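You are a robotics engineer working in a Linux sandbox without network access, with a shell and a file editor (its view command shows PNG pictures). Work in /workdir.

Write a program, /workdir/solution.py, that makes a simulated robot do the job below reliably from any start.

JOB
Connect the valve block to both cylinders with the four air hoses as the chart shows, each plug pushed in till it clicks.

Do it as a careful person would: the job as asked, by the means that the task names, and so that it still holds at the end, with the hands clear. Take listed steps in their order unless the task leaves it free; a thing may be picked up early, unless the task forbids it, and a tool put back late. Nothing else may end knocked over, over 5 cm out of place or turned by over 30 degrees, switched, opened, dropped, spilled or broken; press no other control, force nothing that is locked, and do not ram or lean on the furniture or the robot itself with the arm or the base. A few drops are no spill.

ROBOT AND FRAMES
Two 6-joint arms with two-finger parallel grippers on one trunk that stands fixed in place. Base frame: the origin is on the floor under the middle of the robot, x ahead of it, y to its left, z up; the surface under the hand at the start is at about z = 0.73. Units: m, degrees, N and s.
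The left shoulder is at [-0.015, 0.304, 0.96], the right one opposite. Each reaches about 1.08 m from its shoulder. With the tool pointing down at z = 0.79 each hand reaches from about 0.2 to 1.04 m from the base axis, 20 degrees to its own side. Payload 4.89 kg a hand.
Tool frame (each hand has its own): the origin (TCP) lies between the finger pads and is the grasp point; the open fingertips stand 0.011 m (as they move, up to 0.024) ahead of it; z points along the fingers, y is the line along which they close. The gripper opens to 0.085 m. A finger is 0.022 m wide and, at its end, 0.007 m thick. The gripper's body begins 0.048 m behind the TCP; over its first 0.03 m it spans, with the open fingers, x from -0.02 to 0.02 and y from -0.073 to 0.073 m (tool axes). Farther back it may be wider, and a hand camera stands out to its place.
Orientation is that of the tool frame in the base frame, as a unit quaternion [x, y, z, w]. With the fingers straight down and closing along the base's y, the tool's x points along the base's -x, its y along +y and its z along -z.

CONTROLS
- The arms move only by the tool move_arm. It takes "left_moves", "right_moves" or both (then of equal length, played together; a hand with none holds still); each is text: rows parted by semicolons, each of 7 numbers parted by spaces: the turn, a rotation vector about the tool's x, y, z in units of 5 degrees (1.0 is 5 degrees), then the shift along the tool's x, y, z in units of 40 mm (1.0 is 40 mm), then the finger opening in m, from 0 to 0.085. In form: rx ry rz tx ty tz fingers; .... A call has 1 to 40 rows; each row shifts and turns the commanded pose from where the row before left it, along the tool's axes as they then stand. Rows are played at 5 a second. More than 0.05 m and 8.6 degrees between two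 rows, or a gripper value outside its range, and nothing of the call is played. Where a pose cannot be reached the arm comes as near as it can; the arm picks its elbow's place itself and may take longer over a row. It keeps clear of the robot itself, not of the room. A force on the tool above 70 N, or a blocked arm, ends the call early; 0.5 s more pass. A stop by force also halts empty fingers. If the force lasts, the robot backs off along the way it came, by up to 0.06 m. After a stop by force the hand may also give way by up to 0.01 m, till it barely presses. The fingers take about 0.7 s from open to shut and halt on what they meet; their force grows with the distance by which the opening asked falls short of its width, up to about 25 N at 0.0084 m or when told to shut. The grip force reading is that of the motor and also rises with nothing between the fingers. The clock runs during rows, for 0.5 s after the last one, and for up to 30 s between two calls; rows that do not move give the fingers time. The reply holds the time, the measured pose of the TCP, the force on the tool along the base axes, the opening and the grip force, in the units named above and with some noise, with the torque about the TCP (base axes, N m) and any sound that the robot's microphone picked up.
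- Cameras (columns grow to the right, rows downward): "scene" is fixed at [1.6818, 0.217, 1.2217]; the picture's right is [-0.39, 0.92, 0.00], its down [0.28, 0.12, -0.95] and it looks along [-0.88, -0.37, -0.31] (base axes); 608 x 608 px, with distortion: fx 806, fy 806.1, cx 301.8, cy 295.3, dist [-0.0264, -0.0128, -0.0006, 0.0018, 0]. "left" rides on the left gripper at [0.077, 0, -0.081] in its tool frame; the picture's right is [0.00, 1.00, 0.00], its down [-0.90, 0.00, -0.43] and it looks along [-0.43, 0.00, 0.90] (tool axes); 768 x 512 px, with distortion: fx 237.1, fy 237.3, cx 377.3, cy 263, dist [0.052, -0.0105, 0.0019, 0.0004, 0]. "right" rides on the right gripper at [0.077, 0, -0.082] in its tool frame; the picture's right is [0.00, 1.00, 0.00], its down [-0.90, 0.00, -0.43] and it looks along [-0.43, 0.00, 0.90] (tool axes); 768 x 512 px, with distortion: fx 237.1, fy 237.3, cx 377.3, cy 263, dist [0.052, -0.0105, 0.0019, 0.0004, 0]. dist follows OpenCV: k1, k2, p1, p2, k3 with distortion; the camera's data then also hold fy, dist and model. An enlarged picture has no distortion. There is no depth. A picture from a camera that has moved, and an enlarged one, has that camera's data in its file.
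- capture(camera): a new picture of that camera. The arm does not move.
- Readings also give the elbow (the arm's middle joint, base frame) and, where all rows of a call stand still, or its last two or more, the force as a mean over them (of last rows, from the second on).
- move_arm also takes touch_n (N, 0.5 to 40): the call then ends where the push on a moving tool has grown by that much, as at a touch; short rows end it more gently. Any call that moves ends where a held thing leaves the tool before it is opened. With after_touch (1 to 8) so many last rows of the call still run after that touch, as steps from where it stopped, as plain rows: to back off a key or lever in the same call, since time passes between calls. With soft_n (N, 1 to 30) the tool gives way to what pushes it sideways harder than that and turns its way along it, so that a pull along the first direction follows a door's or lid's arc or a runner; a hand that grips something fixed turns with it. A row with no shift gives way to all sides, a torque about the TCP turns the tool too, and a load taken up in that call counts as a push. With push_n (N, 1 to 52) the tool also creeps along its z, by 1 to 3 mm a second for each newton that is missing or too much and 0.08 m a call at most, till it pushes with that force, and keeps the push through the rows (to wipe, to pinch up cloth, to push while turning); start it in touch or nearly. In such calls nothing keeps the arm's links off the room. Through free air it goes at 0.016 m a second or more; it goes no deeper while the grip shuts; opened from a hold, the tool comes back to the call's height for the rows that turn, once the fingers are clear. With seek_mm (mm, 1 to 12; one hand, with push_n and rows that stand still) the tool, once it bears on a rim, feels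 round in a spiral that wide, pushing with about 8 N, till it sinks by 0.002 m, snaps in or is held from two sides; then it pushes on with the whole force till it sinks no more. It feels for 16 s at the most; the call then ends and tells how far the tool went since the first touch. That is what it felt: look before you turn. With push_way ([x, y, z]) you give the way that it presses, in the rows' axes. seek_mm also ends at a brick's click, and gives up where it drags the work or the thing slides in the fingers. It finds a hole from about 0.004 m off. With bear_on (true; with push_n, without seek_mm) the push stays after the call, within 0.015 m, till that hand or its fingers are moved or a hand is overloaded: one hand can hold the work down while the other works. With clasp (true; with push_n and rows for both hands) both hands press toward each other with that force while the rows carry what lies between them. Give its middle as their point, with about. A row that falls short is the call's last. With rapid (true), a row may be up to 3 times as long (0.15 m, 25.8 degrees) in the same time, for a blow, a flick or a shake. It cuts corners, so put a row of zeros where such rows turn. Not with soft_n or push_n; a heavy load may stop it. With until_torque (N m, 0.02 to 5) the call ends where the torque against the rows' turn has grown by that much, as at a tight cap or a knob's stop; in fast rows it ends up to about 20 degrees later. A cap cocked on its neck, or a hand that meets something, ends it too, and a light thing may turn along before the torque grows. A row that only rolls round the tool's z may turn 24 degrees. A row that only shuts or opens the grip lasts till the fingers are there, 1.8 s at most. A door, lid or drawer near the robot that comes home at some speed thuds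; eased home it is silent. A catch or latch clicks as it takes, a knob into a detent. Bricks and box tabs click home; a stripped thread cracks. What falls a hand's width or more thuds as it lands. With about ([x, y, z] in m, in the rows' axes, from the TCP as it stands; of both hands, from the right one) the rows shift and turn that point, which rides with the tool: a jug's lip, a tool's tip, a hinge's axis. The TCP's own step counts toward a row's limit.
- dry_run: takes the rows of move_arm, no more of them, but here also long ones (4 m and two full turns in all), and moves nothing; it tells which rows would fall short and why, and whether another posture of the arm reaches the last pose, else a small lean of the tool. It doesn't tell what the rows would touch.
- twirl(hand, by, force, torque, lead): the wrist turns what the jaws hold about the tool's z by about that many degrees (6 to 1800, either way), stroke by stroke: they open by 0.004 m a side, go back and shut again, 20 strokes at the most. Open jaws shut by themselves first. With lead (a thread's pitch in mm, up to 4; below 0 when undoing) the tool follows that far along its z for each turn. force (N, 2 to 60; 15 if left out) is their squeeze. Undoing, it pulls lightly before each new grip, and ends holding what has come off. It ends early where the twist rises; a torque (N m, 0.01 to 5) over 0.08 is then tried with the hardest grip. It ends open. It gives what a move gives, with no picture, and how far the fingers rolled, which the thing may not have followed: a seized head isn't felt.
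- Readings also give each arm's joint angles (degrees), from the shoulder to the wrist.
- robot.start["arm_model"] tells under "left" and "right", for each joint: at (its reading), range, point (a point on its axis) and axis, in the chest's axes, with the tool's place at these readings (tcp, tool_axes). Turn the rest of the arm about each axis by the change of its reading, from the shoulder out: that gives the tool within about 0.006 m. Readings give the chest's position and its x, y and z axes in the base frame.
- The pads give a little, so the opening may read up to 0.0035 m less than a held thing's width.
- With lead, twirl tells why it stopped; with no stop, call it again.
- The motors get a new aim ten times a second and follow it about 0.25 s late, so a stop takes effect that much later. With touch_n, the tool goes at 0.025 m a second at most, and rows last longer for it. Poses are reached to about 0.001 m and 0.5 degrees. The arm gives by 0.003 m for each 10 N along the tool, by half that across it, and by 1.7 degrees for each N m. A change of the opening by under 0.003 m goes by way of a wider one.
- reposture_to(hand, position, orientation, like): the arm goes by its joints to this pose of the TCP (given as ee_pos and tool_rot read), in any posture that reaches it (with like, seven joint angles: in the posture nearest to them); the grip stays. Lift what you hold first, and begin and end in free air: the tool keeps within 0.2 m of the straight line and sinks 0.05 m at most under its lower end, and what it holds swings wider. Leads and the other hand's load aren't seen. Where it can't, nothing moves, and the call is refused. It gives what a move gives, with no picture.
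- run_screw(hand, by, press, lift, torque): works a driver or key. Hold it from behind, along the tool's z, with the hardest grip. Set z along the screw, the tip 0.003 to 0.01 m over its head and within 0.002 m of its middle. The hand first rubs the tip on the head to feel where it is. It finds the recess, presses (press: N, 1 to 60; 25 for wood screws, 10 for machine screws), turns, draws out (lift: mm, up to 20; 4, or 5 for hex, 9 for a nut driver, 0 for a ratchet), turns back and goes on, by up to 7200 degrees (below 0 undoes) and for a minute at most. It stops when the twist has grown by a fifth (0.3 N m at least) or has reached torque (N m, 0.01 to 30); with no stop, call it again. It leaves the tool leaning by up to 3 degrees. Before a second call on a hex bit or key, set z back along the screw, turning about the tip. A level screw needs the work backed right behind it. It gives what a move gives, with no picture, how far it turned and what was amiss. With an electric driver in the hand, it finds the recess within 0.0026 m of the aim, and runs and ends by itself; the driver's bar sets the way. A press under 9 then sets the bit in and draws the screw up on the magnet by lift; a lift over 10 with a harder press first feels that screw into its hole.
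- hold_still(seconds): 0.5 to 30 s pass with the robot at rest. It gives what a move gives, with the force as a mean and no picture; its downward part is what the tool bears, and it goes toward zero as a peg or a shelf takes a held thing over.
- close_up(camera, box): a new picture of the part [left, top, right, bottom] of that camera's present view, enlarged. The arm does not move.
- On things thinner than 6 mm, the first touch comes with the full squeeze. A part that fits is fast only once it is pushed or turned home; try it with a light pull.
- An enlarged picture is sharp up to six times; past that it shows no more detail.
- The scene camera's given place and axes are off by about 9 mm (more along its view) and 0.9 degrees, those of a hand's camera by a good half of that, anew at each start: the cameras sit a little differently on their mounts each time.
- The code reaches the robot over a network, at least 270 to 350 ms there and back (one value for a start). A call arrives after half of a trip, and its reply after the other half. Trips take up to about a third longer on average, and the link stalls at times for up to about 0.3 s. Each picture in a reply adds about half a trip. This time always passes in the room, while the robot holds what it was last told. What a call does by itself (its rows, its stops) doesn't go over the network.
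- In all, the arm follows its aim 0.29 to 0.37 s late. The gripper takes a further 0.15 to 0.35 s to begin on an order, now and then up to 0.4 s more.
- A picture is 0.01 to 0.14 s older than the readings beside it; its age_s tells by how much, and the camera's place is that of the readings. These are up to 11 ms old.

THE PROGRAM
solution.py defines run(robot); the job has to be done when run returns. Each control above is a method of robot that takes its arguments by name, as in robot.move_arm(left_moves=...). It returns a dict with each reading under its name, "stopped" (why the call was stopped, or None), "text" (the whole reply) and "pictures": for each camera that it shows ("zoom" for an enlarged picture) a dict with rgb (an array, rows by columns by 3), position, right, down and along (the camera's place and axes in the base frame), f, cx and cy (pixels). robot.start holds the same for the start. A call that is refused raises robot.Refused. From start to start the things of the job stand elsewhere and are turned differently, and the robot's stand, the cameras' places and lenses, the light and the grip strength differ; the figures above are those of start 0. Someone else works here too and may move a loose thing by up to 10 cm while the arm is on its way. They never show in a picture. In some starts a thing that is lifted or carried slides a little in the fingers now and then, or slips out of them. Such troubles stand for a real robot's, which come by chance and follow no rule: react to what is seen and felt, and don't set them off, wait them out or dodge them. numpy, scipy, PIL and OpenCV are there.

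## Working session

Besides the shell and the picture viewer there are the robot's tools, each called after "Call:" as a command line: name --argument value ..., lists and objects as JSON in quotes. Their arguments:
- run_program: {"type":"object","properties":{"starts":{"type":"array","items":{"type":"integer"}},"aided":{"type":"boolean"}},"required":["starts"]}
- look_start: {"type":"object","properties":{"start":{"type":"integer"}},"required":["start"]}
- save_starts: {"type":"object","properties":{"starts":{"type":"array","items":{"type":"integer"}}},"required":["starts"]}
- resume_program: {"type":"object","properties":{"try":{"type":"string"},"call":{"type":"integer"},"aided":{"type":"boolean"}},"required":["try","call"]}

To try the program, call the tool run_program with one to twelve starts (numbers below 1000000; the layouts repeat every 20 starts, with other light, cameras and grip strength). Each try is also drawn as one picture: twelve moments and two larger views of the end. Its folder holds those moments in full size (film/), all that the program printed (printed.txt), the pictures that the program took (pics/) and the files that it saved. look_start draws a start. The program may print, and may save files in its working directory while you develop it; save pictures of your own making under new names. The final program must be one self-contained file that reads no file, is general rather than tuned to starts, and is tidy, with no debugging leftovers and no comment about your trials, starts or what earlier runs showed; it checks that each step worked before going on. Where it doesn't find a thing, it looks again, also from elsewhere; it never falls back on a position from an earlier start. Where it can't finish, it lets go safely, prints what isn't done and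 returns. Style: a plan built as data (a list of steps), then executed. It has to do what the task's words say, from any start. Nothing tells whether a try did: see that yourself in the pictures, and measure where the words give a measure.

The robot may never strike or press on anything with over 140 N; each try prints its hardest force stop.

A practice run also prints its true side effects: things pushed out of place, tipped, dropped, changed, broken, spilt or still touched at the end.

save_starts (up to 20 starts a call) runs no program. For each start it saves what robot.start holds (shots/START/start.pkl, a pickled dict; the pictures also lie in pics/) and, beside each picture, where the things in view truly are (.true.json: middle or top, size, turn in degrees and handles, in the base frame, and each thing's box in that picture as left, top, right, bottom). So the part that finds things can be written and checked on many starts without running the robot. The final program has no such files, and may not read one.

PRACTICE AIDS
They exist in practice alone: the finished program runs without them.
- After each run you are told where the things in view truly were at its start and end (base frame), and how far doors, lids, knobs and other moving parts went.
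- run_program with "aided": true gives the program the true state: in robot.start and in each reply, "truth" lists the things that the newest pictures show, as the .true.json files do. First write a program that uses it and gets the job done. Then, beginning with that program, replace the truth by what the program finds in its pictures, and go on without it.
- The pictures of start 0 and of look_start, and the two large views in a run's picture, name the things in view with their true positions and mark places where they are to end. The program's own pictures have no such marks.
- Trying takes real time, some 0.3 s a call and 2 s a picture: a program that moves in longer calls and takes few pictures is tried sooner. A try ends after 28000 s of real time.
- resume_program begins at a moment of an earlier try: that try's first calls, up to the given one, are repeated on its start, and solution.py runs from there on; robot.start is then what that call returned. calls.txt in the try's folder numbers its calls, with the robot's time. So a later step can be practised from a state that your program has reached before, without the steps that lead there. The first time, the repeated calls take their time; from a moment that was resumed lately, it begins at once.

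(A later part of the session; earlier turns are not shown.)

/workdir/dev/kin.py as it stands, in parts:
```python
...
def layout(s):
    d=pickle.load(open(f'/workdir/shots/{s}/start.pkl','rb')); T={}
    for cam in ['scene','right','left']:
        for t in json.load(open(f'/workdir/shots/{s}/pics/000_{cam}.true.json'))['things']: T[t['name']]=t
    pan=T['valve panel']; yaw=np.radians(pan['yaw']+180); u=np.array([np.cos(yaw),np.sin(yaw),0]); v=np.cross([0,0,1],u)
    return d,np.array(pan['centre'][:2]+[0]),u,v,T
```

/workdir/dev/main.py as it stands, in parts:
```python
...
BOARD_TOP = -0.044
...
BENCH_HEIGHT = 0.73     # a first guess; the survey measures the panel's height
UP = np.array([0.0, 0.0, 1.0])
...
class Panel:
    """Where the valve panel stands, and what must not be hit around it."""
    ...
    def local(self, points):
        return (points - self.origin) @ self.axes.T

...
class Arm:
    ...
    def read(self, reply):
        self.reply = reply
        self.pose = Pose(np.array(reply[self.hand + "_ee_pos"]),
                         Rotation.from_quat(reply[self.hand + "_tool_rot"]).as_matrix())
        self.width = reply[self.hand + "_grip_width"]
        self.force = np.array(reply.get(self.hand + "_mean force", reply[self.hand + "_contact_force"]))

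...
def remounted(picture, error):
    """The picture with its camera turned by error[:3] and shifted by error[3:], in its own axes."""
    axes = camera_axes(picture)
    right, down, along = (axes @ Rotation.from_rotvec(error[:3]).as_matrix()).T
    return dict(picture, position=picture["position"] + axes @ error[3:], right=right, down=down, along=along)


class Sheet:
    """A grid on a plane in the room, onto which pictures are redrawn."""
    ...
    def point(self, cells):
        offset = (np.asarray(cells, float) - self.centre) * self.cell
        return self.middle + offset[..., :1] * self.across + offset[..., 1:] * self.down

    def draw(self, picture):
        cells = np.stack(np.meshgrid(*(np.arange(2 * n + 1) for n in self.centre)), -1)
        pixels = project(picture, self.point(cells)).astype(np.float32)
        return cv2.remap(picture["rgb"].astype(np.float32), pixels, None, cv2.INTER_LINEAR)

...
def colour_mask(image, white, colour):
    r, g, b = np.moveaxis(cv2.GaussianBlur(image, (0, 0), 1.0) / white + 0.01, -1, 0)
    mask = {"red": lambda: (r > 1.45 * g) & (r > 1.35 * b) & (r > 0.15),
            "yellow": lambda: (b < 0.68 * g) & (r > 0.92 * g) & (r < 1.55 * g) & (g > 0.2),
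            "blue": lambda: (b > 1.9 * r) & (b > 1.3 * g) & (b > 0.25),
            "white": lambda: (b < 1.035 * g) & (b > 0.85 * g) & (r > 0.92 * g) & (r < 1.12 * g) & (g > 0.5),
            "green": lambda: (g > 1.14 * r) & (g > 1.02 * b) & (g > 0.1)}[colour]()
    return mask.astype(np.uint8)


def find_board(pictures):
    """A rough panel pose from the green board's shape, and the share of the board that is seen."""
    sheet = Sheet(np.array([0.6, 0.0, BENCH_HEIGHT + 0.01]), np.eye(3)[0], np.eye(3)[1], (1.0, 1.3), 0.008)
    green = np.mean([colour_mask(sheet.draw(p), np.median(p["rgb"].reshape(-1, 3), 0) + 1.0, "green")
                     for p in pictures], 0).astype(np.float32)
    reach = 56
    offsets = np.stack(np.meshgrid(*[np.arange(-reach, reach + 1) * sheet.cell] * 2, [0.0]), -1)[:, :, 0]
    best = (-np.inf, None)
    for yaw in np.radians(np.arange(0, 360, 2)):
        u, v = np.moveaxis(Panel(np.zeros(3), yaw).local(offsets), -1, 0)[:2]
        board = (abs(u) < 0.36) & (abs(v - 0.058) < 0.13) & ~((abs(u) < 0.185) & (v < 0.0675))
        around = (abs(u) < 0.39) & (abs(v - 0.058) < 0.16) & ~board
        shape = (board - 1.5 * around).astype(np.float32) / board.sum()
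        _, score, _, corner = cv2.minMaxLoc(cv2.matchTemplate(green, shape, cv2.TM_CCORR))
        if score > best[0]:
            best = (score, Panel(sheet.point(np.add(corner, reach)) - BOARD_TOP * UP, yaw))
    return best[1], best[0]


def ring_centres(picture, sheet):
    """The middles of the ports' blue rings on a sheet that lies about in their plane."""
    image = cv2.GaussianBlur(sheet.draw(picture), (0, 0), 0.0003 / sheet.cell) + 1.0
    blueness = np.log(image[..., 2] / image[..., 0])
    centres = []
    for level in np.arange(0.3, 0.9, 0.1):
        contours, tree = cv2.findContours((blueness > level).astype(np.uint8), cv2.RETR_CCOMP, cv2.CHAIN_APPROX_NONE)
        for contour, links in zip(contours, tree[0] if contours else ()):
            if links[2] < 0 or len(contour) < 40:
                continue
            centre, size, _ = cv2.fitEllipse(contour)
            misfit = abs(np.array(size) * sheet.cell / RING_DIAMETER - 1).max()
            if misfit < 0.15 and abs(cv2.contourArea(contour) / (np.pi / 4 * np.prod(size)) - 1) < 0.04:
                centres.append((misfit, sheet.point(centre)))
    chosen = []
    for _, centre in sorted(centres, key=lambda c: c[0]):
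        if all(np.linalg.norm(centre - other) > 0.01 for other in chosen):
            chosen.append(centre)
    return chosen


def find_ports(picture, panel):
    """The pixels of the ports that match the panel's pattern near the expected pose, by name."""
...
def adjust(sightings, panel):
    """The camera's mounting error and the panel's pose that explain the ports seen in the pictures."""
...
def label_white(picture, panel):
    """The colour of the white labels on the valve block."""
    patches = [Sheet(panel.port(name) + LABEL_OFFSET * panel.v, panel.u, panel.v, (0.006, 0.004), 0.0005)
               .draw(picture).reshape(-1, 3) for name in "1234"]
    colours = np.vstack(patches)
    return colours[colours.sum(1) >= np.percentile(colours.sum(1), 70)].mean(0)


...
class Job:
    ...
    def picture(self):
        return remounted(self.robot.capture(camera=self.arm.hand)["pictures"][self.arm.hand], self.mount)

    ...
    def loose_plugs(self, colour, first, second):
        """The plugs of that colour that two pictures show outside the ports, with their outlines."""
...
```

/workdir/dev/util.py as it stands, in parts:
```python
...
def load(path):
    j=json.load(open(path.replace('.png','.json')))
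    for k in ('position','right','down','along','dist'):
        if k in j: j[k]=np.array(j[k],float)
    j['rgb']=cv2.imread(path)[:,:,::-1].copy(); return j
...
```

```bash
cd /workdir && cat dev/t_board.py dev/kin.py dev/util.py dev/lib0.py dev/e6.py dev/m.py; nproc; free -g
```

```text
import sys,time; sys.path.insert(0,'dev')
from main import *; from kin import layout
import pickle,glob
np.set_printoptions(precision=1,suppress=True)
for s in sorted(int(x.split('/')[1]) for x in glob.glob('shots/*')):
    d,c,u,v,T=layout(s); t=time.time()
    pics=[d[k] for k in ('scene','left','right')] if 'pictures' not in d else list(d['pictures'].values())
    P,sc=find_board(pics)
    print(s,'%.2f'%sc,(P.origin-c)[:2]*1000,'%.1f'%np.degrees(np.arctan2(P.u@v,P.u@u)),'%.1fs'%(time.time()-t),['%.2f'%find_board([p])[1] for p in pics])
import numpy as np, pickle, json
from scipy.spatial.transform import Rotation as Rot
IDX=[0,1,3,4,5,6]
def rotm(a,t):
    K=np.array([[0,-a[2],a[1]],[a[2],0,-a[0]],[-a[1],a[0],0]]); return np.eye(3)+np.sin(t)*K+(1-np.cos(t))*K@K
class Kin:
    def __init__(s,start,hand):
        m=start['arm_model'][hand]; o=np.array(start['chest position'])
        s.at=np.radians(np.array(m['at'])[IDX]); s.lim=np.radians(np.array(m['range'])[IDX])
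        s.pt=np.array(m['point'])[IDX]+o; s.ax=np.array(m['axis'])[IDX]; s.ax/=np.linalg.norm(s.ax,axis=1)[:,None]
        s.tcp=np.array(m['tcp'])+o; s.R0=np.array(m['tool_axes']).T
    def fk(s,q):
        R=np.eye(3); t=np.zeros(3); P=[];A=[]
        for i in range(6):
            P.append(R@s.pt[i]+t); A.append(R@s.ax[i])
            Q=rotm(s.ax[i],q[i]-s.at[i]); t=R@(s.pt[i]-Q@s.pt[i])+t; R=R@Q
        return R@s.tcp+t,R@s.R0,np.array(P),np.array(A)
    def ik(s,p,R,q):
        q=q.copy()
        for _ in range(30):
            P,Q,pts,A=s.fk(q)
            e=np.r_[p-P,0.3*Rot.from_matrix(R@Q.T).as_rotvec()]
            if np.linalg.norm(e)<2e-4: return q
            J=np.vstack([np.cross(A,P-pts).T,0.3*A.T])
            d=J.T@np.linalg.solve(J@J.T+1e-5*np.eye(6),e); d*=min(1,0.4/np.abs(d).max()); q+=d
        return None
    def follow(s,p,R,q):
        P,Q,_,_=s.fk(q); rv=Rot.from_matrix(Q.T@R).as_rotvec(); n=int(max(np.linalg.norm(p-P)/0.04,np.linalg.norm(rv)/0.2))+1
        for i in range(1,n+1):
            q=s.ik(P+(p-P)*i/n,Q@Rot.from_rotvec(rv*i/n).as_matrix(),q)
            if q is None: return None
        return q
def layout(s):
    d=pickle.load(open(f'/workdir/shots/{s}/start.pkl','rb')); T={}
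    for cam in ['scene','right','left']:
        for t in json.load(open(f'/workdir/shots/{s}/pics/000_{cam}.true.json'))['things']: T[t['name']]=t
    pan=T['valve panel']; yaw=np.radians(pan['yaw']+180); u=np.array([np.cos(yaw),np.sin(yaw),0]); v=np.cross([0,0,1],u)
    return d,np.array(pan['centre'][:2]+[0]),u,v,T
import json, cv2, numpy as np, pickle
def load(path):
    j=json.load(open(path.replace('.png','.json')))
    for k in ('position','right','down','along','dist'):
        if k in j: j[k]=np.array(j[k],float)
    j['rgb']=cv2.imread(path)[:,:,::-1].copy(); return j
def ray(pic,uv):
    uv=np.atleast_2d(np.asarray(uv,float))
    K=np.array([[pic['f'],0,pic['cx']],[0,pic.get('fy',pic['f']),pic['cy']],[0,0,1]])
    n=cv2.undistortPointsIter(uv.reshape(-1,1,2),K,np.asarray(pic.get('dist',np.zeros(5)),float),None,None,(3,50,1e-9)).reshape(-1,2)
    return n[:,:1]*pic['right']+n[:,1:]*pic['down']+pic['along']
def onz(pic,uv,z):
    d=ray(pic,uv); return pic['position']+d*((z-pic['position'][2])/d[:,2])[:,None]
import numpy as np, cv2, time, pickle, os
from scipy.spatial.transform import Rotation as Rot
np.set_printoptions(precision=4, suppress=True, linewidth=200)
def unit(v):
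    v=np.asarray(v,float); return v/np.linalg.norm(v)
VERB=False
UP=np.array([0,0,1.])
def frame(z,x):
    z=unit(z); x=unit(x-z*np.dot(x,z)); return np.column_stack([x,np.cross(z,x),z])
def tilted(h,a):
    """tool z leans by a degrees toward heading h; camera on the side of h"""
    a=np.radians(a); h=unit(h)
    return frame(h*np.sin(a)-UP*np.cos(a), h*np.cos(a)+UP*np.sin(a))
class Arm:
    def __init__(s,robot,hand):
        s.r=robot; s.h=hand; s.read(robot.start); s.grip=min(0.085,s.width); s.cp,s.cR=s.p,s.R
    def read(s,rep):
        s.rep=rep
        s.p=np.array(rep[s.h+'_ee_pos']); s.R=Rot.from_quat(rep[s.h+'_tool_rot']).as_matrix()
        s.width=rep[s.h+'_grip_width']; s.F=np.array(rep[s.h+'_contact_force']); s.q=np.array(rep[s.h+'_joint angles'])
    def rows(s,way,step=0.03,turn=7.,grip=None):
        g=s.grip if grip is None else grip
        p,R=s.cp,s.cR; out=[]
        for P,Q in way:
            rv=Rot.from_matrix(R.T@Q).as_rotvec()
            n=max(1,int(np.ceil(max(np.linalg.norm(P-p)/step,np.degrees(np.linalg.norm(rv))/turn))))
            d=(P-p)/n
            for i in range(n):
                out.append(list(np.degrees(rv/n)/5)+list(R.T@d/0.04)+[g])
                R=R@Rot.from_rotvec(rv/n).as_matrix()
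            p,R=P,Q
        return out
    def play(s,rows,**k):
        for i in range(0,len(rows),40):
            t=time.time()
            rep=s.r.move_arm(**{s.h+'_moves':'; '.join(' '.join('%.5f'%x for x in r) for r in rows[i:i+40])},**k)
            s.read(rep)
            for r in rows[i:i+40]:
                s.cp=s.cp+s.cR@np.array(r[3:6])*0.04; s.cR=s.cR@Rot.from_rotvec(np.radians(np.array(r[:3])*5)).as_matrix()
            ex={a:b for a,b in rep.items() if not a.startswith(('left','right','chest')) and a not in ('text','truth','pictures','time') and b is not None}
            if ex and VERB: print('   EXTRA',ex)
            if rep['stopped'] or k: s.cp,s.cR=s.p,s.R
            if rep['stopped']: break
        return rep
    def go(s,P,Q=None,step=0.03,turn=7.,grip=None,**k):
        Q=s.cR if Q is None else Q
        if grip is not None: s.grip=grip
        rep=s.play(s.rows([(np.array(P,float),Q)],step,turn),**k)
        print('go',np.array(P),'err',np.round((s.p-P)*1000,1),np.round(np.degrees(Rot.from_matrix(Q.T@s.R).as_rotvec()),1),'F',s.F,'w',s.width,s.rep[s.h+'_finger_force'])
        return rep
    def fingers(s,g,n=1):
        s.grip=g; return s.play([[0]*6+[g]]*n)
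def proj(pic,P):
    P=np.atleast_2d(P)-pic['position']
    c=np.stack([P@pic['right'],P@pic['down'],P@pic['along']],1)
    x,y=c[:,0]/c[:,2],c[:,1]/c[:,2]
    if 'dist' in pic:
        k1,k2,p1,p2,k3=pic['dist']; r=x*x+y*y; s=1+k1*r+k2*r*r+k3*r**3
        x,y=x*s+2*p1*x*y+p2*(r+2*x*x),y*s+p1*(r+2*y*y)+2*p2*x*y
    return np.stack([pic['f']*x+pic['cx'],pic.get('fy',pic['f'])*y+pic['cy']],1)
def zoom(robot,cam,pic,P,half):
    c=proj(pic,P)[0]
    rep=robot.close_up(camera=cam,box=[int(c[0]-half*1.5),int(c[1]-half),int(c[0]+half*1.5),int(c[1]+half)])
    return rep
def truth(rep,name): return [t for t in (rep['truth']['things'] if isinstance(rep['truth'],dict) else rep['truth']) if t['name']==name]
def plugs(rep,col):
    P=[np.array(t['centre']) for t in truth(rep,col+' hose plug')]
    H=[np.array(k) for k in truth(rep,col+' air hose')[0]['corners']]
    return [(p,unit(p-min(H,key=lambda h:np.linalg.norm(h-p)))) for p in P]
def run(robot):
    hand='left'
    L=Arm(robot,hand); L.grip=0.0
    c=np.array([0.7,0.199,0]); yaw=np.radians(46)
    u=np.array([np.cos(yaw),np.sin(yaw),0]); v=np.cross(UP,u); B=np.array([u,v,UP])
    W=lambda a,b,z: c+u*a+v*b+UP*z
    sp=robot.capture(camera='scene')['pictures']['scene']
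    def shot(): return zoom(robot,'scene',sp,W(0.13,0.04,0.82),75)
    def show(rep):
        print([(t['centre'],t['tilt']) for t in truth(rep,'red hose plug')],truth(rep,'red air hose')[0])
        for p,d in plugs(rep,'red'): print('   plug',B@(p-c),B@d)
    L.fingers(0.03)
    L.go(L.cp+v*0.04+UP*0.04); L.go(L.cp+UP*0.08)
    rep=shot()
    ray=unit(W(0,0.1,0.98)-sp['position']); h=unit(ray*[1,1,0])
    for R in (tilted(np.cross(h,UP),0),tilted(-h,0)):
        L.go(W(0,0.1,0.93),R); zoom(robot,'scene',sp,L.p+UP*0.075,55); print('POSE',L.p,L.R.tolist())
    rep=robot.capture(camera='scene'); show(rep)
    p,d=min(plugs(rep,'red'),key=lambda e:e[0][2])
    w=unit(UP-d*d[2]); a=np.radians(45)
    R=frame(d*np.sin(a)-w*np.cos(a),d*np.cos(a)+w*np.sin(a))
    g=p+d*(0.010-0.0287)+w*0.0185
    L.go(g+UP*0.12,R)
    L.go(g-R[:,2]*0.04,R); shot(); show(robot.capture(camera=hand))
    L.go(g,R,step=0.01); shot(); show(robot.capture(camera=hand))
    L.fingers(0); print(L.width)
    tip=L.R.T@(p+d*0.023-L.p)
    L.go(L.cp+UP*0.05); shot()
    R2=tilted(v,-45); port=W(0.1495,-0.0425,0.784)
    L.go(W(0.17,0.04,0.86),R2); shot()
    L.go(port+UP*0.02-R2@tip,R2);L.go(port+UP*0.003-R2@tip,R2); shot()
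    rep=L.play([[0]*6+[0.0]]*5,push_n=22,seek_mm=7,push_way=list(R2.T@-UP)); print(rep['stopped'],rep.get('heard'),rep.get('the left tool went since the first touch'))
    L.fingers(0.03)
    L.go(L.cp+v*0.04+UP*0.04); L.go(L.cp+UP*0.08); shot()
import sys, cv2, numpy as np, glob, os
# usage: m.py out ncols scale files...
out,n,k=sys.argv[1],int(sys.argv[2]),float(sys.argv[3])
ims=[]
for f in sys.argv[4:]:
    im=cv2.imread(f); im=cv2.resize(im,None,fx=k,fy=k,interpolation=cv2.INTER_AREA if k<1 else cv2.INTER_CUBIC)
    cv2.putText(im,os.path.basename(f)[:-4],(4,14),0,0.45,(0,255,255),1); ims.append(im)
H=max(i.shape[0] for i in ims); W=max(i.shape[1] for i in ims)
ims=[cv2.copyMakeBorder(i,0,H-i.shape[0],0,W-i.shape[1],0) for i in ims]
while len(ims)%n: ims.append(np.zeros_like(ims[0]))
cv2.imwrite(out,np.vstack([np.hstack(ims[i:i+n]) for i in range(0,len(ims),n)]))
2
               total        used        free      shared  buff/cache   available
Mem:               3           0           3           0           0           3
Swap:              0           0           0
```

View /workdir/start0/pics/000_scene.png

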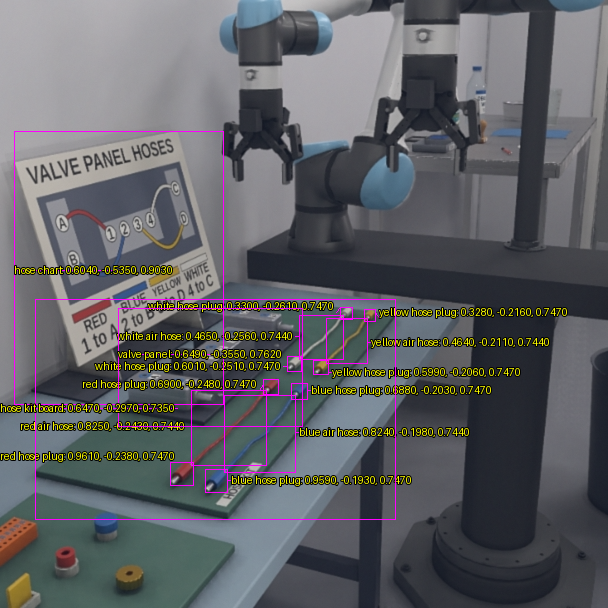

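```bash
cd /workdir && sed -i 's|shape = (board - 1.5 \* around).astype(np.float32) / board.sum()|shape = ((board - 1.5 * around) / board.sum()).astype(np.float32)|' dev/main.py && python3 dev/t_board.py
```

```text
0 0.26 [7. 3.] -0.0 0.3s ['0.42', '0.49', '0.00']
1 0.59 [4. 1.] -0.0 0.2s ['0.58', '0.68', '0.68']
2 0.47 [-0. -7.] -1.0 0.2s ['0.21', '0.72', '0.65']
3 0.46 [ 5. -1.] -0.0 0.3s ['0.00', '0.71', '0.70']
4 0.59 [ 6. -1.] -2.0 0.3s ['0.51', '0.67', '0.72']
5 0.25 [-4. -9.] -1.0 0.2s ['0.19', '0.36', '0.23']
6 0.45 [-1.  1.] -0.0 0.2s ['0.00', '0.69', '0.65']
7 0.56 [-1.  7.] -1.0 0.2s ['0.50', '0.70', '0.51']
8 0.55 [-1. -1.] -0.0 0.2s ['0.49', '0.63', '0.68']
9 0.60 [-1.  3.] -1.0 0.2s ['0.64', '0.58', '0.59']
10 0.55 [6. 6.] -2.0 0.2s ['0.49', '0.64', '0.69']
11 0.48 [2. 7.] 1.0 0.3s ['0.16', '0.69', '0.67']
12 0.56 [-6.  2.] 1.0 0.2s ['0.50', '0.65', '0.68']
13 0.51 [2. 4.] -1.0 0.2s ['0.60', '0.61', '0.69']
14 0.43 [ 7. -2.] -1.0 0.2s ['0.07', '0.61', '0.64']
15 0.54 [-8. -1.] -0.0 0.3s ['0.52', '0.56', '0.57']
16 0.47 [-4. -1.] -0.0 0.2s ['0.55', '0.67', '0.66']
17 0.60 [5. 9.] -1.0 0.2s ['0.56', '0.62', '0.66']
18 0.50 [-1. -9.] 1.0 0.2s ['0.37', '0.62', '0.68']
19 0.56 [2. 9.] -0.0 0.2s ['0.46', '0.68', '0.54']
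```

Call:
save_starts --starts '[100,105,120,125,140,145,160,165,180,185,200,205,103,106,114,111,102,104,115,118]'

```text
shots/100: start.pkl, pics/000_scene.true.json, pics/000_right.true.json, pics/000_left.true.json
shots/105: start.pkl, pics/000_scene.true.json, pics/000_right.true.json, pics/000_left.true.json
shots/120: start.pkl, pics/000_scene.true.json, pics/000_right.true.json, pics/000_left.true.json
shots/125: start.pkl, pics/000_scene.true.json, pics/000_right.true.json, pics/000_left.true.json
shots/140: start.pkl, pics/000_scene.true.json, pics/000_right.true.json, pics/000_left.true.json
shots/145: start.pkl, pics/000_scene.true.json, pics/000_right.true.json, pics/000_left.true.json
shots/160: start.pkl, pics/000_scene.true.json, pics/000_right.true.json, pics/000_left.true.json
shots/165: start.pkl, pics/000_scene.true.json, pics/000_right.true.json, pics/000_left.true.json
shots/180: start.pkl, pics/000_scene.true.json, pics/000_right.true.json, pics/000_left.true.json
shots/185: start.pkl, pics/000_scene.true.json, pics/000_right.true.json, pics/000_left.true.json
shots/200: start.pkl, pics/000_scene.true.json, pics/000_right.true.json, pics/000_left.true.json
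shots/205: start.pkl, pics/000_scene.true.json, pics/000_right.true.json, pics/000_left.true.json
shots/103: start.pkl, pics/000_scene.true.json, pics/000_right.true.json, pics/000_left.true.json
shots/106: start.pkl, pics/000_scene.true.json, pics/000_right.true.json, pics/000_left.true.json
shots/114: start.pkl, pics/000_scene.true.json, pics/000_right.true.json, pics/000_left.true.json
shots/111: start.pkl, pics/000_scene.true.json, pics/000_right.true.json, pics/000_left.true.json
shots/102: start.pkl, pics/000_scene.true.json, pics/000_right.true.json, pics/000_left.true.json
shots/104: start.pkl, pics/000_scene.true.json, pics/000_right.true.json, pics/000_left.true.json
shots/115: start.pkl, pics/000_scene.true.json, pics/000_right.true.json, pics/000_left.true.json
shots/118: start.pkl, pics/000_scene.true.json, pics/000_right.true.json, pics/000_left.true.json
```

```bash
cd /workdir && python3 dev/t_board.py | tail -20 && python3 dev/m.py dev/o.png 4 0.5 shots/{100,105,120,125,140,145,160,165}/pics/000_scene.png shots/{100,105,120,125}/pics/000_left.png shots/{100,105,120,125}/pics/000_right.png
```

```text
3 0.46 [ 5. -1.] -0.0 0.2s ['0.00', '0.71', '0.70']
4 0.59 [ 6. -1.] -2.0 0.3s ['0.51', '0.67', '0.72']
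5 0.25 [-4. -9.] -1.0 0.2s ['0.19', '0.36', '0.23']
6 0.45 [-1.  1.] -0.0 0.2s ['0.00', '0.69', '0.65']
7 0.56 [-1.  7.] -1.0 0.2s ['0.50', '0.70', '0.51']
8 0.55 [-1. -1.] -0.0 0.2s ['0.49', '0.63', '0.68']
9 0.60 [-1.  3.] -1.0 0.2s ['0.64', '0.58', '0.59']
10 0.55 [6. 6.] -2.0 0.2s ['0.49', '0.64', '0.69']
11 0.48 [2. 7.] 1.0 0.2s ['0.16', '0.69', '0.67']
12 0.56 [-6.  2.] 1.0 0.2s ['0.50', '0.65', '0.68']
13 0.51 [2. 4.] -1.0 0.2s ['0.60', '0.61', '0.69']
14 0.43 [ 7. -2.] -1.0 0.2s ['0.07', '0.61', '0.64']
15 0.54 [-8. -1.] -0.0 0.2s ['0.52', '0.56', '0.57']
16 0.47 [-4. -1.] -0.0 0.2s ['0.55', '0.67', '0.66']
17 0.60 [5. 9.] -1.0 0.2s ['0.56', '0.62', '0.66']
18 0.50 [-1. -9.] 1.0 0.3s ['0.37', '0.62', '0.68']
19 0.56 [2. 9.] -0.0 0.2s ['0.46', '0.68', '0.54']
100 0.20 [-9.  3.] 2.0 0.2s ['0.18', '0.42', '0.00']
102 0.44 [-0.  1.] -1.0 0.2s ['0.00', '0.68', '0.67']
103 0.52 [-3. -1.] -0.0 0.3s ['0.53', '0.68', '0.64']Traceback (most recent call last):
  File "/workdir/dev/t_board.py", line 6, in <module>
    d,c,u,v,T=layout(s); t=time.time()
              ~~~~~~^^^
  File "/workdir/dev/kin.py", line 37, in layout
    pan=T['valve panel']; yaw=np.radians(pan['yaw']+180); u=np.array([np.cos(yaw),np.sin(yaw),0]); v=np.cross([0,0,1],u)
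        ~^^^^^^^^^^^^^^^
KeyError: 'valve panel'
```

View /workdir/dev/o.png

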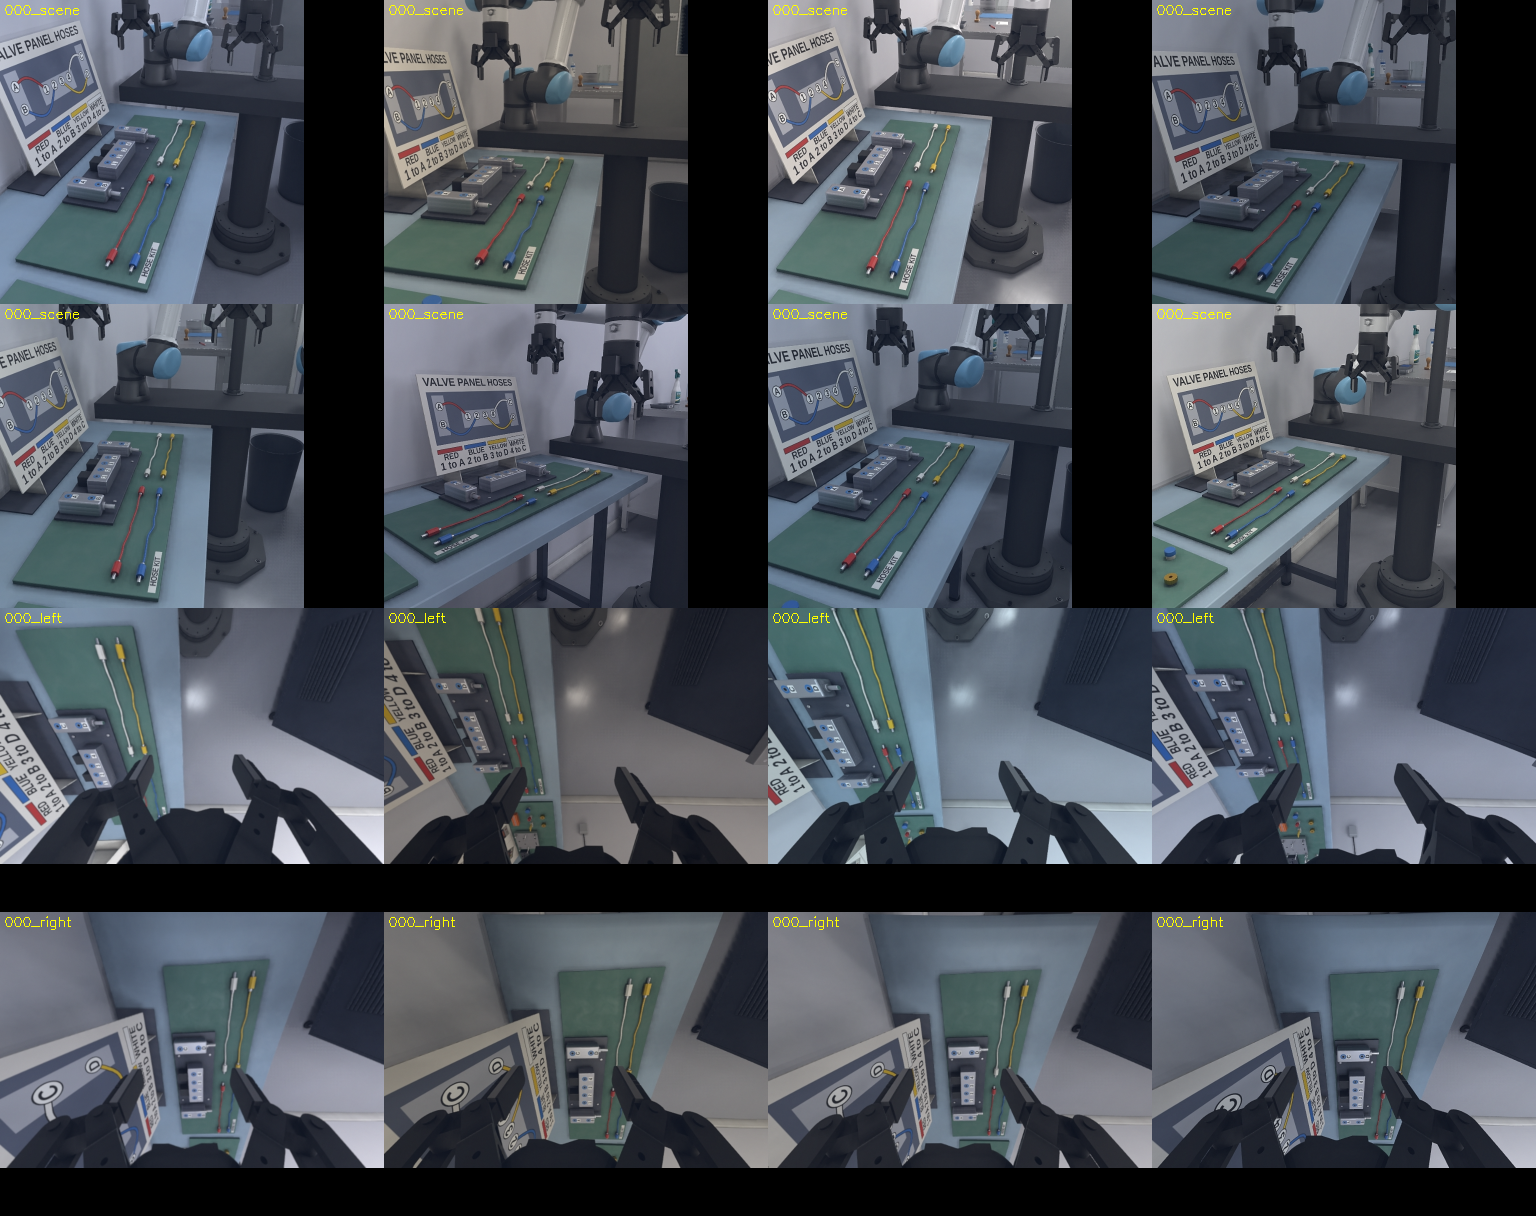

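```bash
cd /workdir && python3 - <<'E'
import json
for s in (104,4,115):
  for cam in ['scene','right','left']:
    print(s,cam,[(t['name'],t.get('centre')) for t in json.load(open(f'shots/{s}/pics/000_{cam}.true.json'))['things']][:5])
E
python3 dev/m.py dev/o.png 3 0.6 shots/104/pics/000_{scene,left,right}.png shots/4/pics/000_{scene,left,right}.png
```

```text
104 scene [('red air hose', [0.831, 0.455, 0.744]), ('red hose plug', [0.919, 0.558, 0.747]), ('red hose plug', [0.743, 0.352, 0.747]), ('blue air hose', [0.797, 0.484, 0.744]), ('blue hose plug', [0.884, 0.587, 0.747])]
104 right [('red air hose', [0.831, 0.455, 0.744]), ('red hose plug', [0.919, 0.558, 0.747]), ('red hose plug', [0.743, 0.352, 0.747]), ('blue air hose', [0.797, 0.484, 0.744]), ('blue hose plug', [0.884, 0.587, 0.747])]
104 left [('red air hose', [0.831, 0.455, 0.744]), ('red hose plug', [0.919, 0.558, 0.747]), ('red hose plug', [0.743, 0.352, 0.747]), ('blue air hose', [0.797, 0.484, 0.744]), ('blue hose plug', [0.884, 0.587, 0.747])]
4 scene [('red air hose', [0.831, 0.455, 0.744]), ('red hose plug', [0.919, 0.558, 0.747]), ('red hose plug', [0.743, 0.352, 0.747]), ('blue air hose', [0.797, 0.484, 0.744]), ('blue hose plug', [0.884, 0.587, 0.747])]
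4 right [('red air hose', [0.831, 0.455, 0.744]), ('red hose plug', [0.919, 0.558, 0.747]), ('red hose plug', [0.743, 0.352, 0.747]), ('blue air hose', [0.797, 0.484, 0.744]), ('blue hose plug', [0.884, 0.587, 0.747])]
4 left [('red air hose', [0.831, 0.455, 0.744]), ('red hose plug', [0.919, 0.558, 0.747]), ('red hose plug', [0.743, 0.352, 0.747]), ('blue air hose', [0.797, 0.484, 0.744]), ('blue hose plug', [0.884, 0.587, 0.747])]
115 scene [('red air hose', [0.857, 0.411, 0.744]), ('red hose plug', [0.955, 0.504, 0.747]), ('red hose plug', [0.759, 0.317, 0.747]), ('blue air hose', [0.826, 0.443, 0.744]), ('blue hose plug', [0.924, 0.537, 0.747])]
115 right [('red air hose', [0.857, 0.411, 0.744]), ('red hose plug', [0.955, 0.504, 0.747]), ('red hose plug', [0.759, 0.317, 0.747]), ('blue air hose', [0.826, 0.443, 0.744]), ('blue hose plug', [0.924, 0.537, 0.747])]
115 left [('red air hose', [0.857, 0.411, 0.744]), ('red hose plug', [0.955, 0.504, 0.747]), ('red hose plug', [0.759, 0.317, 0.747]), ('blue air hose', [0.826, 0.443, 0.744]), ('blue hose plug', [0.924, 0.537, 0.747])]
```

View /workdir/dev/o.png

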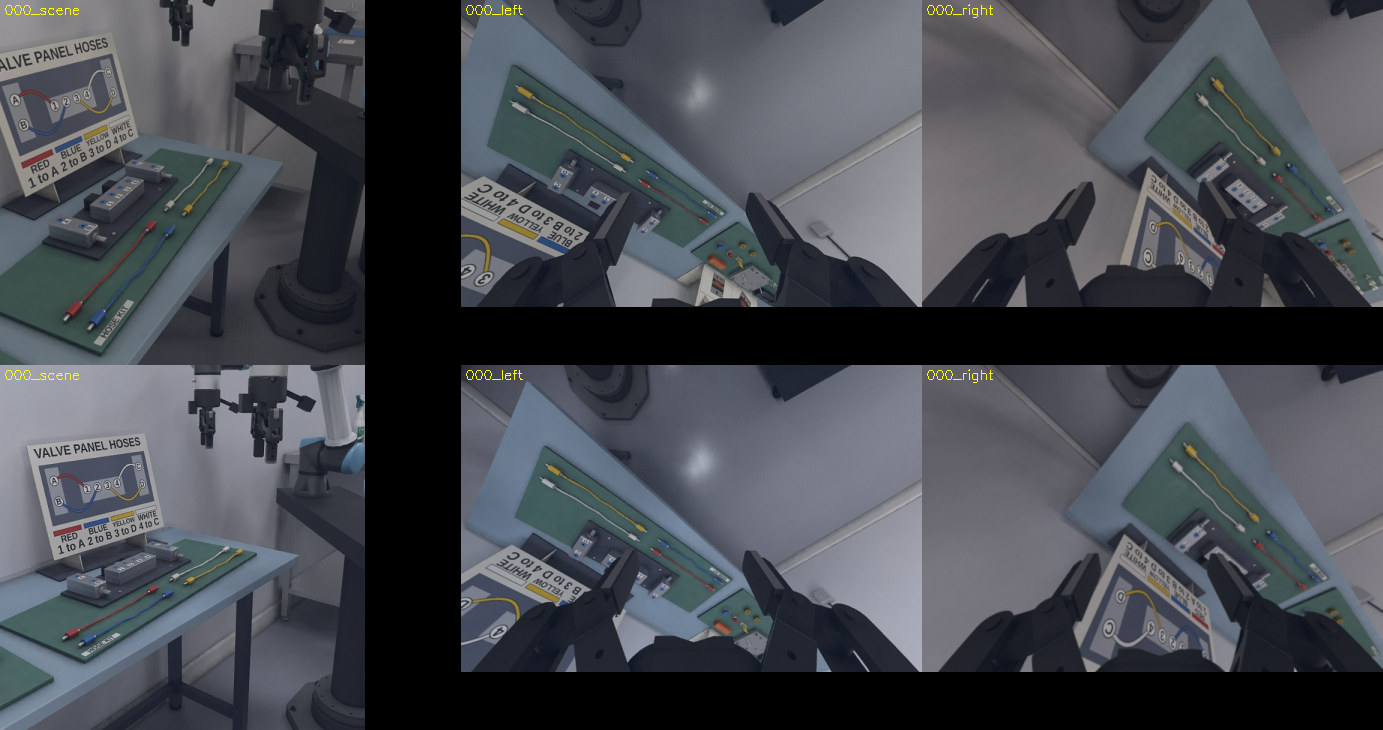

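```bash
cd /workdir && python3 - <<'E'
import json
for s in (104,):
  for cam in ['scene','right','left']:
    print(s,cam,[(t['name']) for t in json.load(open(f'shots/{s}/pics/000_{cam}.true.json'))['things']])
import pickle
for s in (4,104,0,100,120,5,105,125):
    d=pickle.load(open(f'shots/{s}/start.pkl','rb')); print(s,d['left_ee_pos'],d['right_ee_pos'],d['chest position'],d['left_tool_rot'])
E
sed -i "s|for t in json.load(open(f'/workdir/shots/{s}/pics|for t in json.load(open(f'/workdir/shots/{s%20}/pics|" dev/kin.py
python3 - <<'E'
import re
s=open('/workdir/dev/main.py').read()
a=s.index('def find_board'); b=s.index('def ring_centres')
s=s[:a]+'''def greenness(picture, sheet):
    """How much greener than the picture as a whole each cell of the sheet is, from 0 to 1."""
    def tint(rgb):
        return np.log(rgb + 8.0) @ [-0.5, 1.0, -0.5]
    image = sheet.draw(picture)
    return np.clip((tint(image) - np.median(tint(picture["rgb"])) - 0.06) / 0.06, 0, 1) * image.any(-1)


def find_board(pictures):
    """A rough panel pose from the green board's shape, and the share of the board that is seen."""
    sheet = Sheet(np.array([0.6, 0.0, BENCH_HEIGHT + 0.01]), np.eye(3)[0], np.eye(3)[1], (1.0, 1.3), 0.008)
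    green = np.mean([greenness(picture, sheet) for picture in pictures], 0).astype(np.float32)
    reach = 56
    offsets = np.stack(np.meshgrid(*[np.arange(-reach, reach + 1) * sheet.cell] * 2, [0.0]), -1)[:, :, 0]
    best = (-np.inf, None)
    for yaw in np.radians(np.arange(0, 360, 2)):
        u, v = np.moveaxis(Panel(np.zeros(3), yaw).local(offsets), -1, 0)[:2]
        board = (abs(u) < 0.36) & (abs(v - 0.058) < 0.13) & ~((abs(u) < 0.185) & (v < 0.0675))
        around = (abs(u) < 0.39) & (abs(v - 0.058) < 0.16) & ~board
        shape = ((board - 1.5 * around) / board.sum()).astype(np.float32)
        _, score, _, corner = cv2.minMaxLoc(cv2.matchTemplate(green, shape, cv2.TM_CCORR))
        if score > best[0]:
            best = (score, Panel(sheet.point(np.add(corner, reach)) - BOARD_TOP * UP, yaw))
    return best[1], best[0]


'''+s[b:]
s=s.replace('''& (g > 0.5),
            "green": lambda: (g > 1.14 * r) & (g > 1.02 * b) & (g > 0.1)}[colour]()''','''& (g > 0.5)}[colour]()''')
open('/workdir/dev/main.py','w').write(s)
E
python3 dev/t_board.py
```

```text
104 scene ['red air hose', 'red hose plug', 'red hose plug', 'blue air hose', 'blue hose plug', 'blue hose plug', 'yellow air hose', 'yellow hose plug', 'yellow hose plug', 'white air hose', 'white hose plug', 'white hose plug', 'hose chart', 'hose kit board']
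104 right ['red air hose', 'red hose plug', 'red hose plug', 'blue air hose', 'blue hose plug', 'blue hose plug', 'yellow air hose', 'yellow hose plug', 'yellow hose plug', 'white air hose', 'white hose plug', 'white hose plug', 'hose chart', 'hose kit board']
104 left ['red air hose', 'red hose plug', 'red hose plug', 'blue air hose', 'blue hose plug', 'blue hose plug', 'yellow air hose', 'yellow hose plug', 'yellow hose plug', 'white air hose', 'white hose plug', 'white hose plug', 'hose chart', 'hose kit board']
4 [0.5144, 0.4683, 1.082] [0.5603, 0.0126, 1.0571] [0.0, 0.0002, 0.96] [0.0, 1.0, 0.0, 0.0]
104 [0.5424, 0.4975, 1.0633] [0.5568, -0.0621, 1.0594] [-0.0, 0.0001, 0.96] [0.0, 1.0, 0.0, 0.0]
0 [0.5569, -0.0629, 1.0618] [0.3945, -0.3983, 1.0033] [-0.0, 0.0, 0.9602] [0.0, 1.0, 0.0, 0.0]
100 [0.4715, -0.0521, 0.9999] [0.4128, -0.379, 1.0106] [-0.0001, 0.0001, 0.9601] [0.0, 1.0, 0.0, 0.0]
120 [0.5604, -0.005, 1.0098] [0.3984, -0.3945, 1.016] [-0.0001, -0.0, 0.9599] [0.0, 1.0, 0.0, 0.0]
5 [0.5955, 0.0273, 1.024] [0.4167, -0.3749, 1.0361] [0.0001, -0.0001, 0.96] [0.0, 1.0, 0.0, 0.0]
105 [0.5602, -0.0166, 1.094] [0.3954, -0.3974, 1.0061] [0.0001, 0.0, 0.96] [0.0, 1.0, 0.0, 0.0]
125 [0.5602, -0.0189, 1.0605] [0.3883, -0.4043, 0.9937] [0.0001, -0.0001, 0.9599] [0.0, 1.0, 0.0, 0.0]
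0 0.60 [-1.  3.] -0.0 0.4s ['0.75', '0.69', '0.62']
1 0.72 [4. 1.] -0.0 0.3s ['0.72', '0.82', '0.79']
2 0.72 [-0. -7.] -1.0 0.4s ['0.71', '0.82', '0.80']
3 0.73 [ 5. -1.] -0.0 0.4s ['0.68', '0.82', '0.82']
4 0.70 [6. 7.] 0.0 0.4s ['0.63', '0.78', '0.81']
5 0.61 [-12.  -9.] 1.0 0.4s ['0.78', '0.70', '0.57']
6 0.76 [7. 9.] -0.0 0.4s ['0.78', '0.76', '0.76']
7 0.71 [-1.  7.] 1.0 0.4s ['0.74', '0.80', '0.65']
8 0.71 [7. 7.] -0.0 0.3s ['0.62', '0.78', '0.85']
9 0.74 [-1.  3.] -1.0 0.3s ['0.80', '0.78', '0.68']
10 0.72 [14.  6.] 0.0 0.2s ['0.79', '0.79', '0.84']
11 0.71 [ 2. 15.] 1.0 0.3s ['0.72', '0.80', '0.80']
12 0.67 [2. 2.] -1.0 0.3s ['0.64', '0.77', '0.77']
13 0.65 [-6.  4.] 1.0 0.3s ['0.74', '0.80', '0.82']
14 0.67 [ -1. -10.] -1.0 0.3s ['0.65', '0.73', '0.75']
15 0.68 [-8. -1.] -0.0 0.2s ['0.68', '0.71', '0.73']
16 0.59 [-4. -1.] -0.0 0.2s ['0.70', '0.80', '0.83']
17 0.76 [-3.  9.] -1.0 0.2s ['0.75', '0.78', '0.83']
18 0.63 [-1. -1.] 1.0 0.3s ['0.62', '0.72', '0.75']
19 0.71 [-6.  1.] -0.0 0.2s ['0.77', '0.77', '0.61']
100 0.62 [-9. 11.] -0.0 0.3s ['0.73', '0.74', '0.58']
102 0.72 [-0.  1.] -1.0 0.3s ['0.77', '0.84', '0.83']
103 0.64 [-3. -1.] -0.0 0.2s ['0.65', '0.79', '0.80']
104 0.74 [-2. -1.] 0.0 0.2s ['0.80', '0.77', '0.79']
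105 0.67 [ 4. -1.] 1.0 0.2s ['0.73', '0.71', '0.65']
106 0.70 [-1. -7.] -0.0 0.3s ['0.66', '0.78', '0.77']
111 0.68 [2. 7.] -1.0 0.2s ['0.66', '0.79', '0.71']
114 0.68 [-1.  6.] 1.0 0.3s ['0.73', '0.79', '0.61']
115 0.69 [ 0. -9.] -0.0 0.2s ['0.75', '0.69', '0.74']
118 0.68 [-9.  7.] -1.0 0.2s ['0.82', '0.80', '0.82']
120 0.64 [7. 3.] -0.0 0.2s ['0.80', '0.75', '0.50']
125 0.51 [ 4. -1.] 1.0 0.2s ['0.74', '0.68', '0.58']
140 0.68 [15.  3.] -0.0 0.2s ['0.81', '0.73', '0.69']
145 0.56 [-4. -1.] -1.0 0.2s ['0.71', '0.79', '0.43']
160 0.68 [-1.  3.] -0.0 0.3s ['0.76', '0.74', '0.63']
165 0.59 [-12.  -1.] 1.0 0.2s ['0.63', '0.69', '0.59']
180 0.67 [-9. -5.] -0.0 0.3s ['0.72', '0.72', '0.60']
185 0.67 [4. 7.] 1.0 0.3s ['0.76', '0.79', '0.69']
200 0.50 [-1.  3.] -0.0 0.3s ['0.68', '0.68', '0.49']
205 0.57 [-4. -9.] 1.0 0.3s ['0.73', '0.58', '0.52']
```

```bash
cd /workdir && cat > dev/t_ports.py <<'E'
import sys,time; sys.path.insert(0,'dev')
from main import *; from kin import layout; from util import load
import glob
np.set_printoptions(precision=2,suppress=True,linewidth=160)
for s,pat in ((1,'runs/004_start1/pics/*_left.png'),(0,'runs/004_start0/pics/*_right.png')):
    d,c,u,v,T=layout(s)
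    P,_=find_board(list(d['pictures'].values())); mount=np.zeros(6); S=[]
    for f in sorted(glob.glob(pat)):
        p=load(f); t=time.time()
        ports=find_ports(remounted(p,mount),P)
        if ports:
            S.append((p,ports)); mount,P,mis=adjust(S,P)
        print(f[-14:],P.local(p['position']),len(ports),'%.2f'%mis if ports else '',np.degrees(mount[:3]),mount[3:]*1000,(P.origin-c-[0,0,.784])*1000,'%.1fs'%(time.time()-t))
    W=[label_white(remounted(p,mount),P) for p,_ in S]; print(np.array(W))
    class J(Job):
        def __init__(s): s.seated={}
    j=J(); j.panel=P; j.white=np.median(W,0)
    pics=[remounted(load(f),mount) for f in sorted(glob.glob(pat))]
    for a,b in ((1,2),(1,3),(2,4)):
      for col in ('red','white','blue','yellow'):
        t=time.time(); F=j.loose_plugs(col,pics[a],pics[b])
        print(a,b,col,'%.1fs'%(time.time()-t),[(P.local(pl.middle)*1000,P.axes@pl.axis) for pl,_ in F])
E
python3 dev/t_ports.py
```

```text
s/000_left.png [-0.    0.43  0.32] 0  [0. 0. 0.] [0. 0. 0.] [4. 1. 0.] 0.2s
s/005_left.png [0.   0.06 0.27] 8 0.02 [ 0.08 -0.07 -0.02] [ 0. -0. -0.] [-2.25  0.28  6.97] 0.2s
s/009_left.png [0.   0.03 0.21] 8 0.03 [ 0.11 -0.2   0.09] [-0.71  1.63  0.09] [-0.23  0.43  7.15] 0.2s
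s/012_left.png [0.1 0.1 0.2] 8 0.05 [ 0.08 -0.21 -0.09] [-0.43  1.26  5.79] [ 0.35 -0.47  1.48] 0.2s
s/016_left.png [-0.12  0.1   0.2 ] 7 0.09 [ 0.06 -0.2  -0.12] [-0.5   1.17  5.77] [ 0.34 -0.44  1.5 ] 0.2s
s/020_left.png [0.1  0.06 0.19] 6 0.10 [ 0.03 -0.13  0.02] [-0.87  1.04  5.8 ] [ 0.43 -0.39  1.45] 0.2s
s/024_left.png [-0.05  0.06  0.19] 7 0.11 [ 0.09 -0.1   0.06] [-1.01  1.38  5.81] [ 0.37 -0.31  1.39] 0.2s
s/027_left.png [-0.    0.12  0.14] 8 0.18 [ 0.07 -0.15 -0.1 ] [-0.85  1.4   6.05] [ 0.42 -0.24  1.25] 0.2s
[[171.41 173.36 175.78]
 [179.91 181.75 183.64]
 [180.52 182.19 184.79]
 [195.08 196.88 199.22]
 [194.56 196.74 199.32]
 [170.84 172.72 174.83]
 [169.03 170.93 172.98]]
1 2 red 0.4s [(array([ 48.32, 106.22, -37.97]), array([-1. , -0. ,  0.1]))]
1 2 white 0.4s [(array([-48.73, 105.91, -34.76]), array([ 0.92, -0.09,  0.38]))]
1 2 blue 0.4s [(array([ 49.02, 151.49, -39.79]), array([-1.  , -0.02,  0.02]))]
1 2 yellow 0.4s [(array([-47.76, 150.37, -34.47]), array([ 1.  , -0.02,  0.09]))]
1 3 red 0.4s [(array([ 47.67, 105.8 , -35.47]), array([-1.  ,  0.01,  0.02]))]
1 3 white 0.4s [(array([-48.15, 105.49, -31.02]), array([ 0.91, -0.03,  0.42]))]
1 3 blue 0.4s [(array([ 48.21, 149.56, -33.14]), array([-1.  ,  0.  , -0.03]))]
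1 3 yellow 0.4s [(array([-47.98, 150.18, -33.61]), array([ 0.88, -0.12,  0.47]))]
2 4 red 0.4s [(array([ 48.25, 105.65, -34.71]), array([-0.94, -0.03,  0.34]))]
2 4 white 0.3s [(array([-47.95, 105.86, -33.47]), array([ 1.  , -0.02, -0.02]))]
2 4 blue 0.3s [(array([ 48.3 , 149.5 , -34.97]), array([-0.93, -0.12,  0.36]))]
2 4 yellow 0.3s [(array([-47.79, 150.61, -34.62]), array([ 0.99, -0.03,  0.1 ]))]
/000_right.png [-0.33 -0.03  0.3 ] 0  [0. 0. 0.] [0. 0. 0.] [-1.  3.  0.] 0.2s
/005_right.png [-0.    0.06  0.28] 8 0.06 [-0.57 -0.32  0.09] [ 0. -0. -0.] [ 3.44 -1.72 -1.57] 0.1s
/009_right.png [-0.    0.03  0.22] 8 0.06 [-0.56 -0.54  0.15] [ 2.58 -1.98 -0.15] [ 1.35 -0.3  -1.65] 0.2s
/012_right.png [0.01 0.04 0.22] 8 0.08 [-0.58 -0.55  0.08] [ 2.88 -2.31  7.12] [ 1.13 -1.55 -8.76] 0.2s
/016_right.png [0.01 0.04 0.22] 8 0.07 [-0.58 -0.55  0.08] [ 2.9  -2.32  7.03] [ 1.13 -1.53 -8.65] 0.2s
/020_right.png [0.1  0.06 0.2 ] 6 0.16 [-0.43 -0.45  0.54] [ 2.49 -1.21 -0.28] [ 1.33  0.19 -1.47] 0.2s
/023_right.png [-0.05  0.06  0.19] 7 0.17 [-0.71 -0.55 -0.13] [ 2.61 -2.59 -1.47] [ 1.6   0.1  -0.37] 0.2s
/027_right.png [0.   0.12 0.15] 8 0.16 [-0.67 -0.52  0.17] [ 2.51 -2.44 -1.68] [ 1.61  0.11 -0.27] 0.2s
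[[182.59 183.51 186.31]
 [209.09 209.66 212.08]
 [188.97 189.69 191.7 ]
 [194.33 195.13 197.18]
 [185.69 186.36 188.43]
 [179.72 180.45 182.56]
 [173.36 174.   176.  ]]
1 2 red 0.4s [(array([ 47.94, 105.77, -36.86]), array([-1.  ,  0.02,  0.08]))]
1 2 white 0.6s [(array([-48.5 , 105.78, -34.49]), array([ 0.91, -0.1 ,  0.4 ]))]
1 2 blue 0.1s []
1 2 yellow 0.3s [(array([-48.06, 150.66, -35.2 ]), array([ 1.  , -0.01,  0.08]))]
1 3 red 0.3s [(array([ 48.11, 105.82, -36.32]), array([-1.  ,  0.01,  0.08]))]
1 3 white 0.6s [(array([-47.8 , 105.21, -30.36]), array([ 0.9 , -0.1 ,  0.42]))]
1 3 blue 0.1s []
1 3 yellow 0.4s [(array([-47.66, 150.18, -33.27]), array([ 1.  , -0.02,  0.1 ]))]
2 4 red 0.6s [(array([ 51.14, 110.86, -53.5 ]), array([-0.99, -0.01,  0.12])), (array([324.36, 107.59, -43.32]), array([-0.92, -0.09,  0.37]))]
2 4 white 0.5s [(array([-49.09, 106.65, -36.6 ]), array([ 0.9 , -0.12,  0.43]))]
2 4 blue 0.6s [(array([ 49.66, 152.86, -43.01]), array([-0.79, -0.27,  0.55])), (array([303.26, 145.05, -27.14]), array([-0.86, -0.21,  0.46]))]
2 4 yellow 0.4s [(array([-328.62,  155.72,  -45.84]), array([ 0.92, -0.14,  0.36])), (array([-50.73, 156.54, -46.99]), array([ 0.84, -0.23,  0.49]))]
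```

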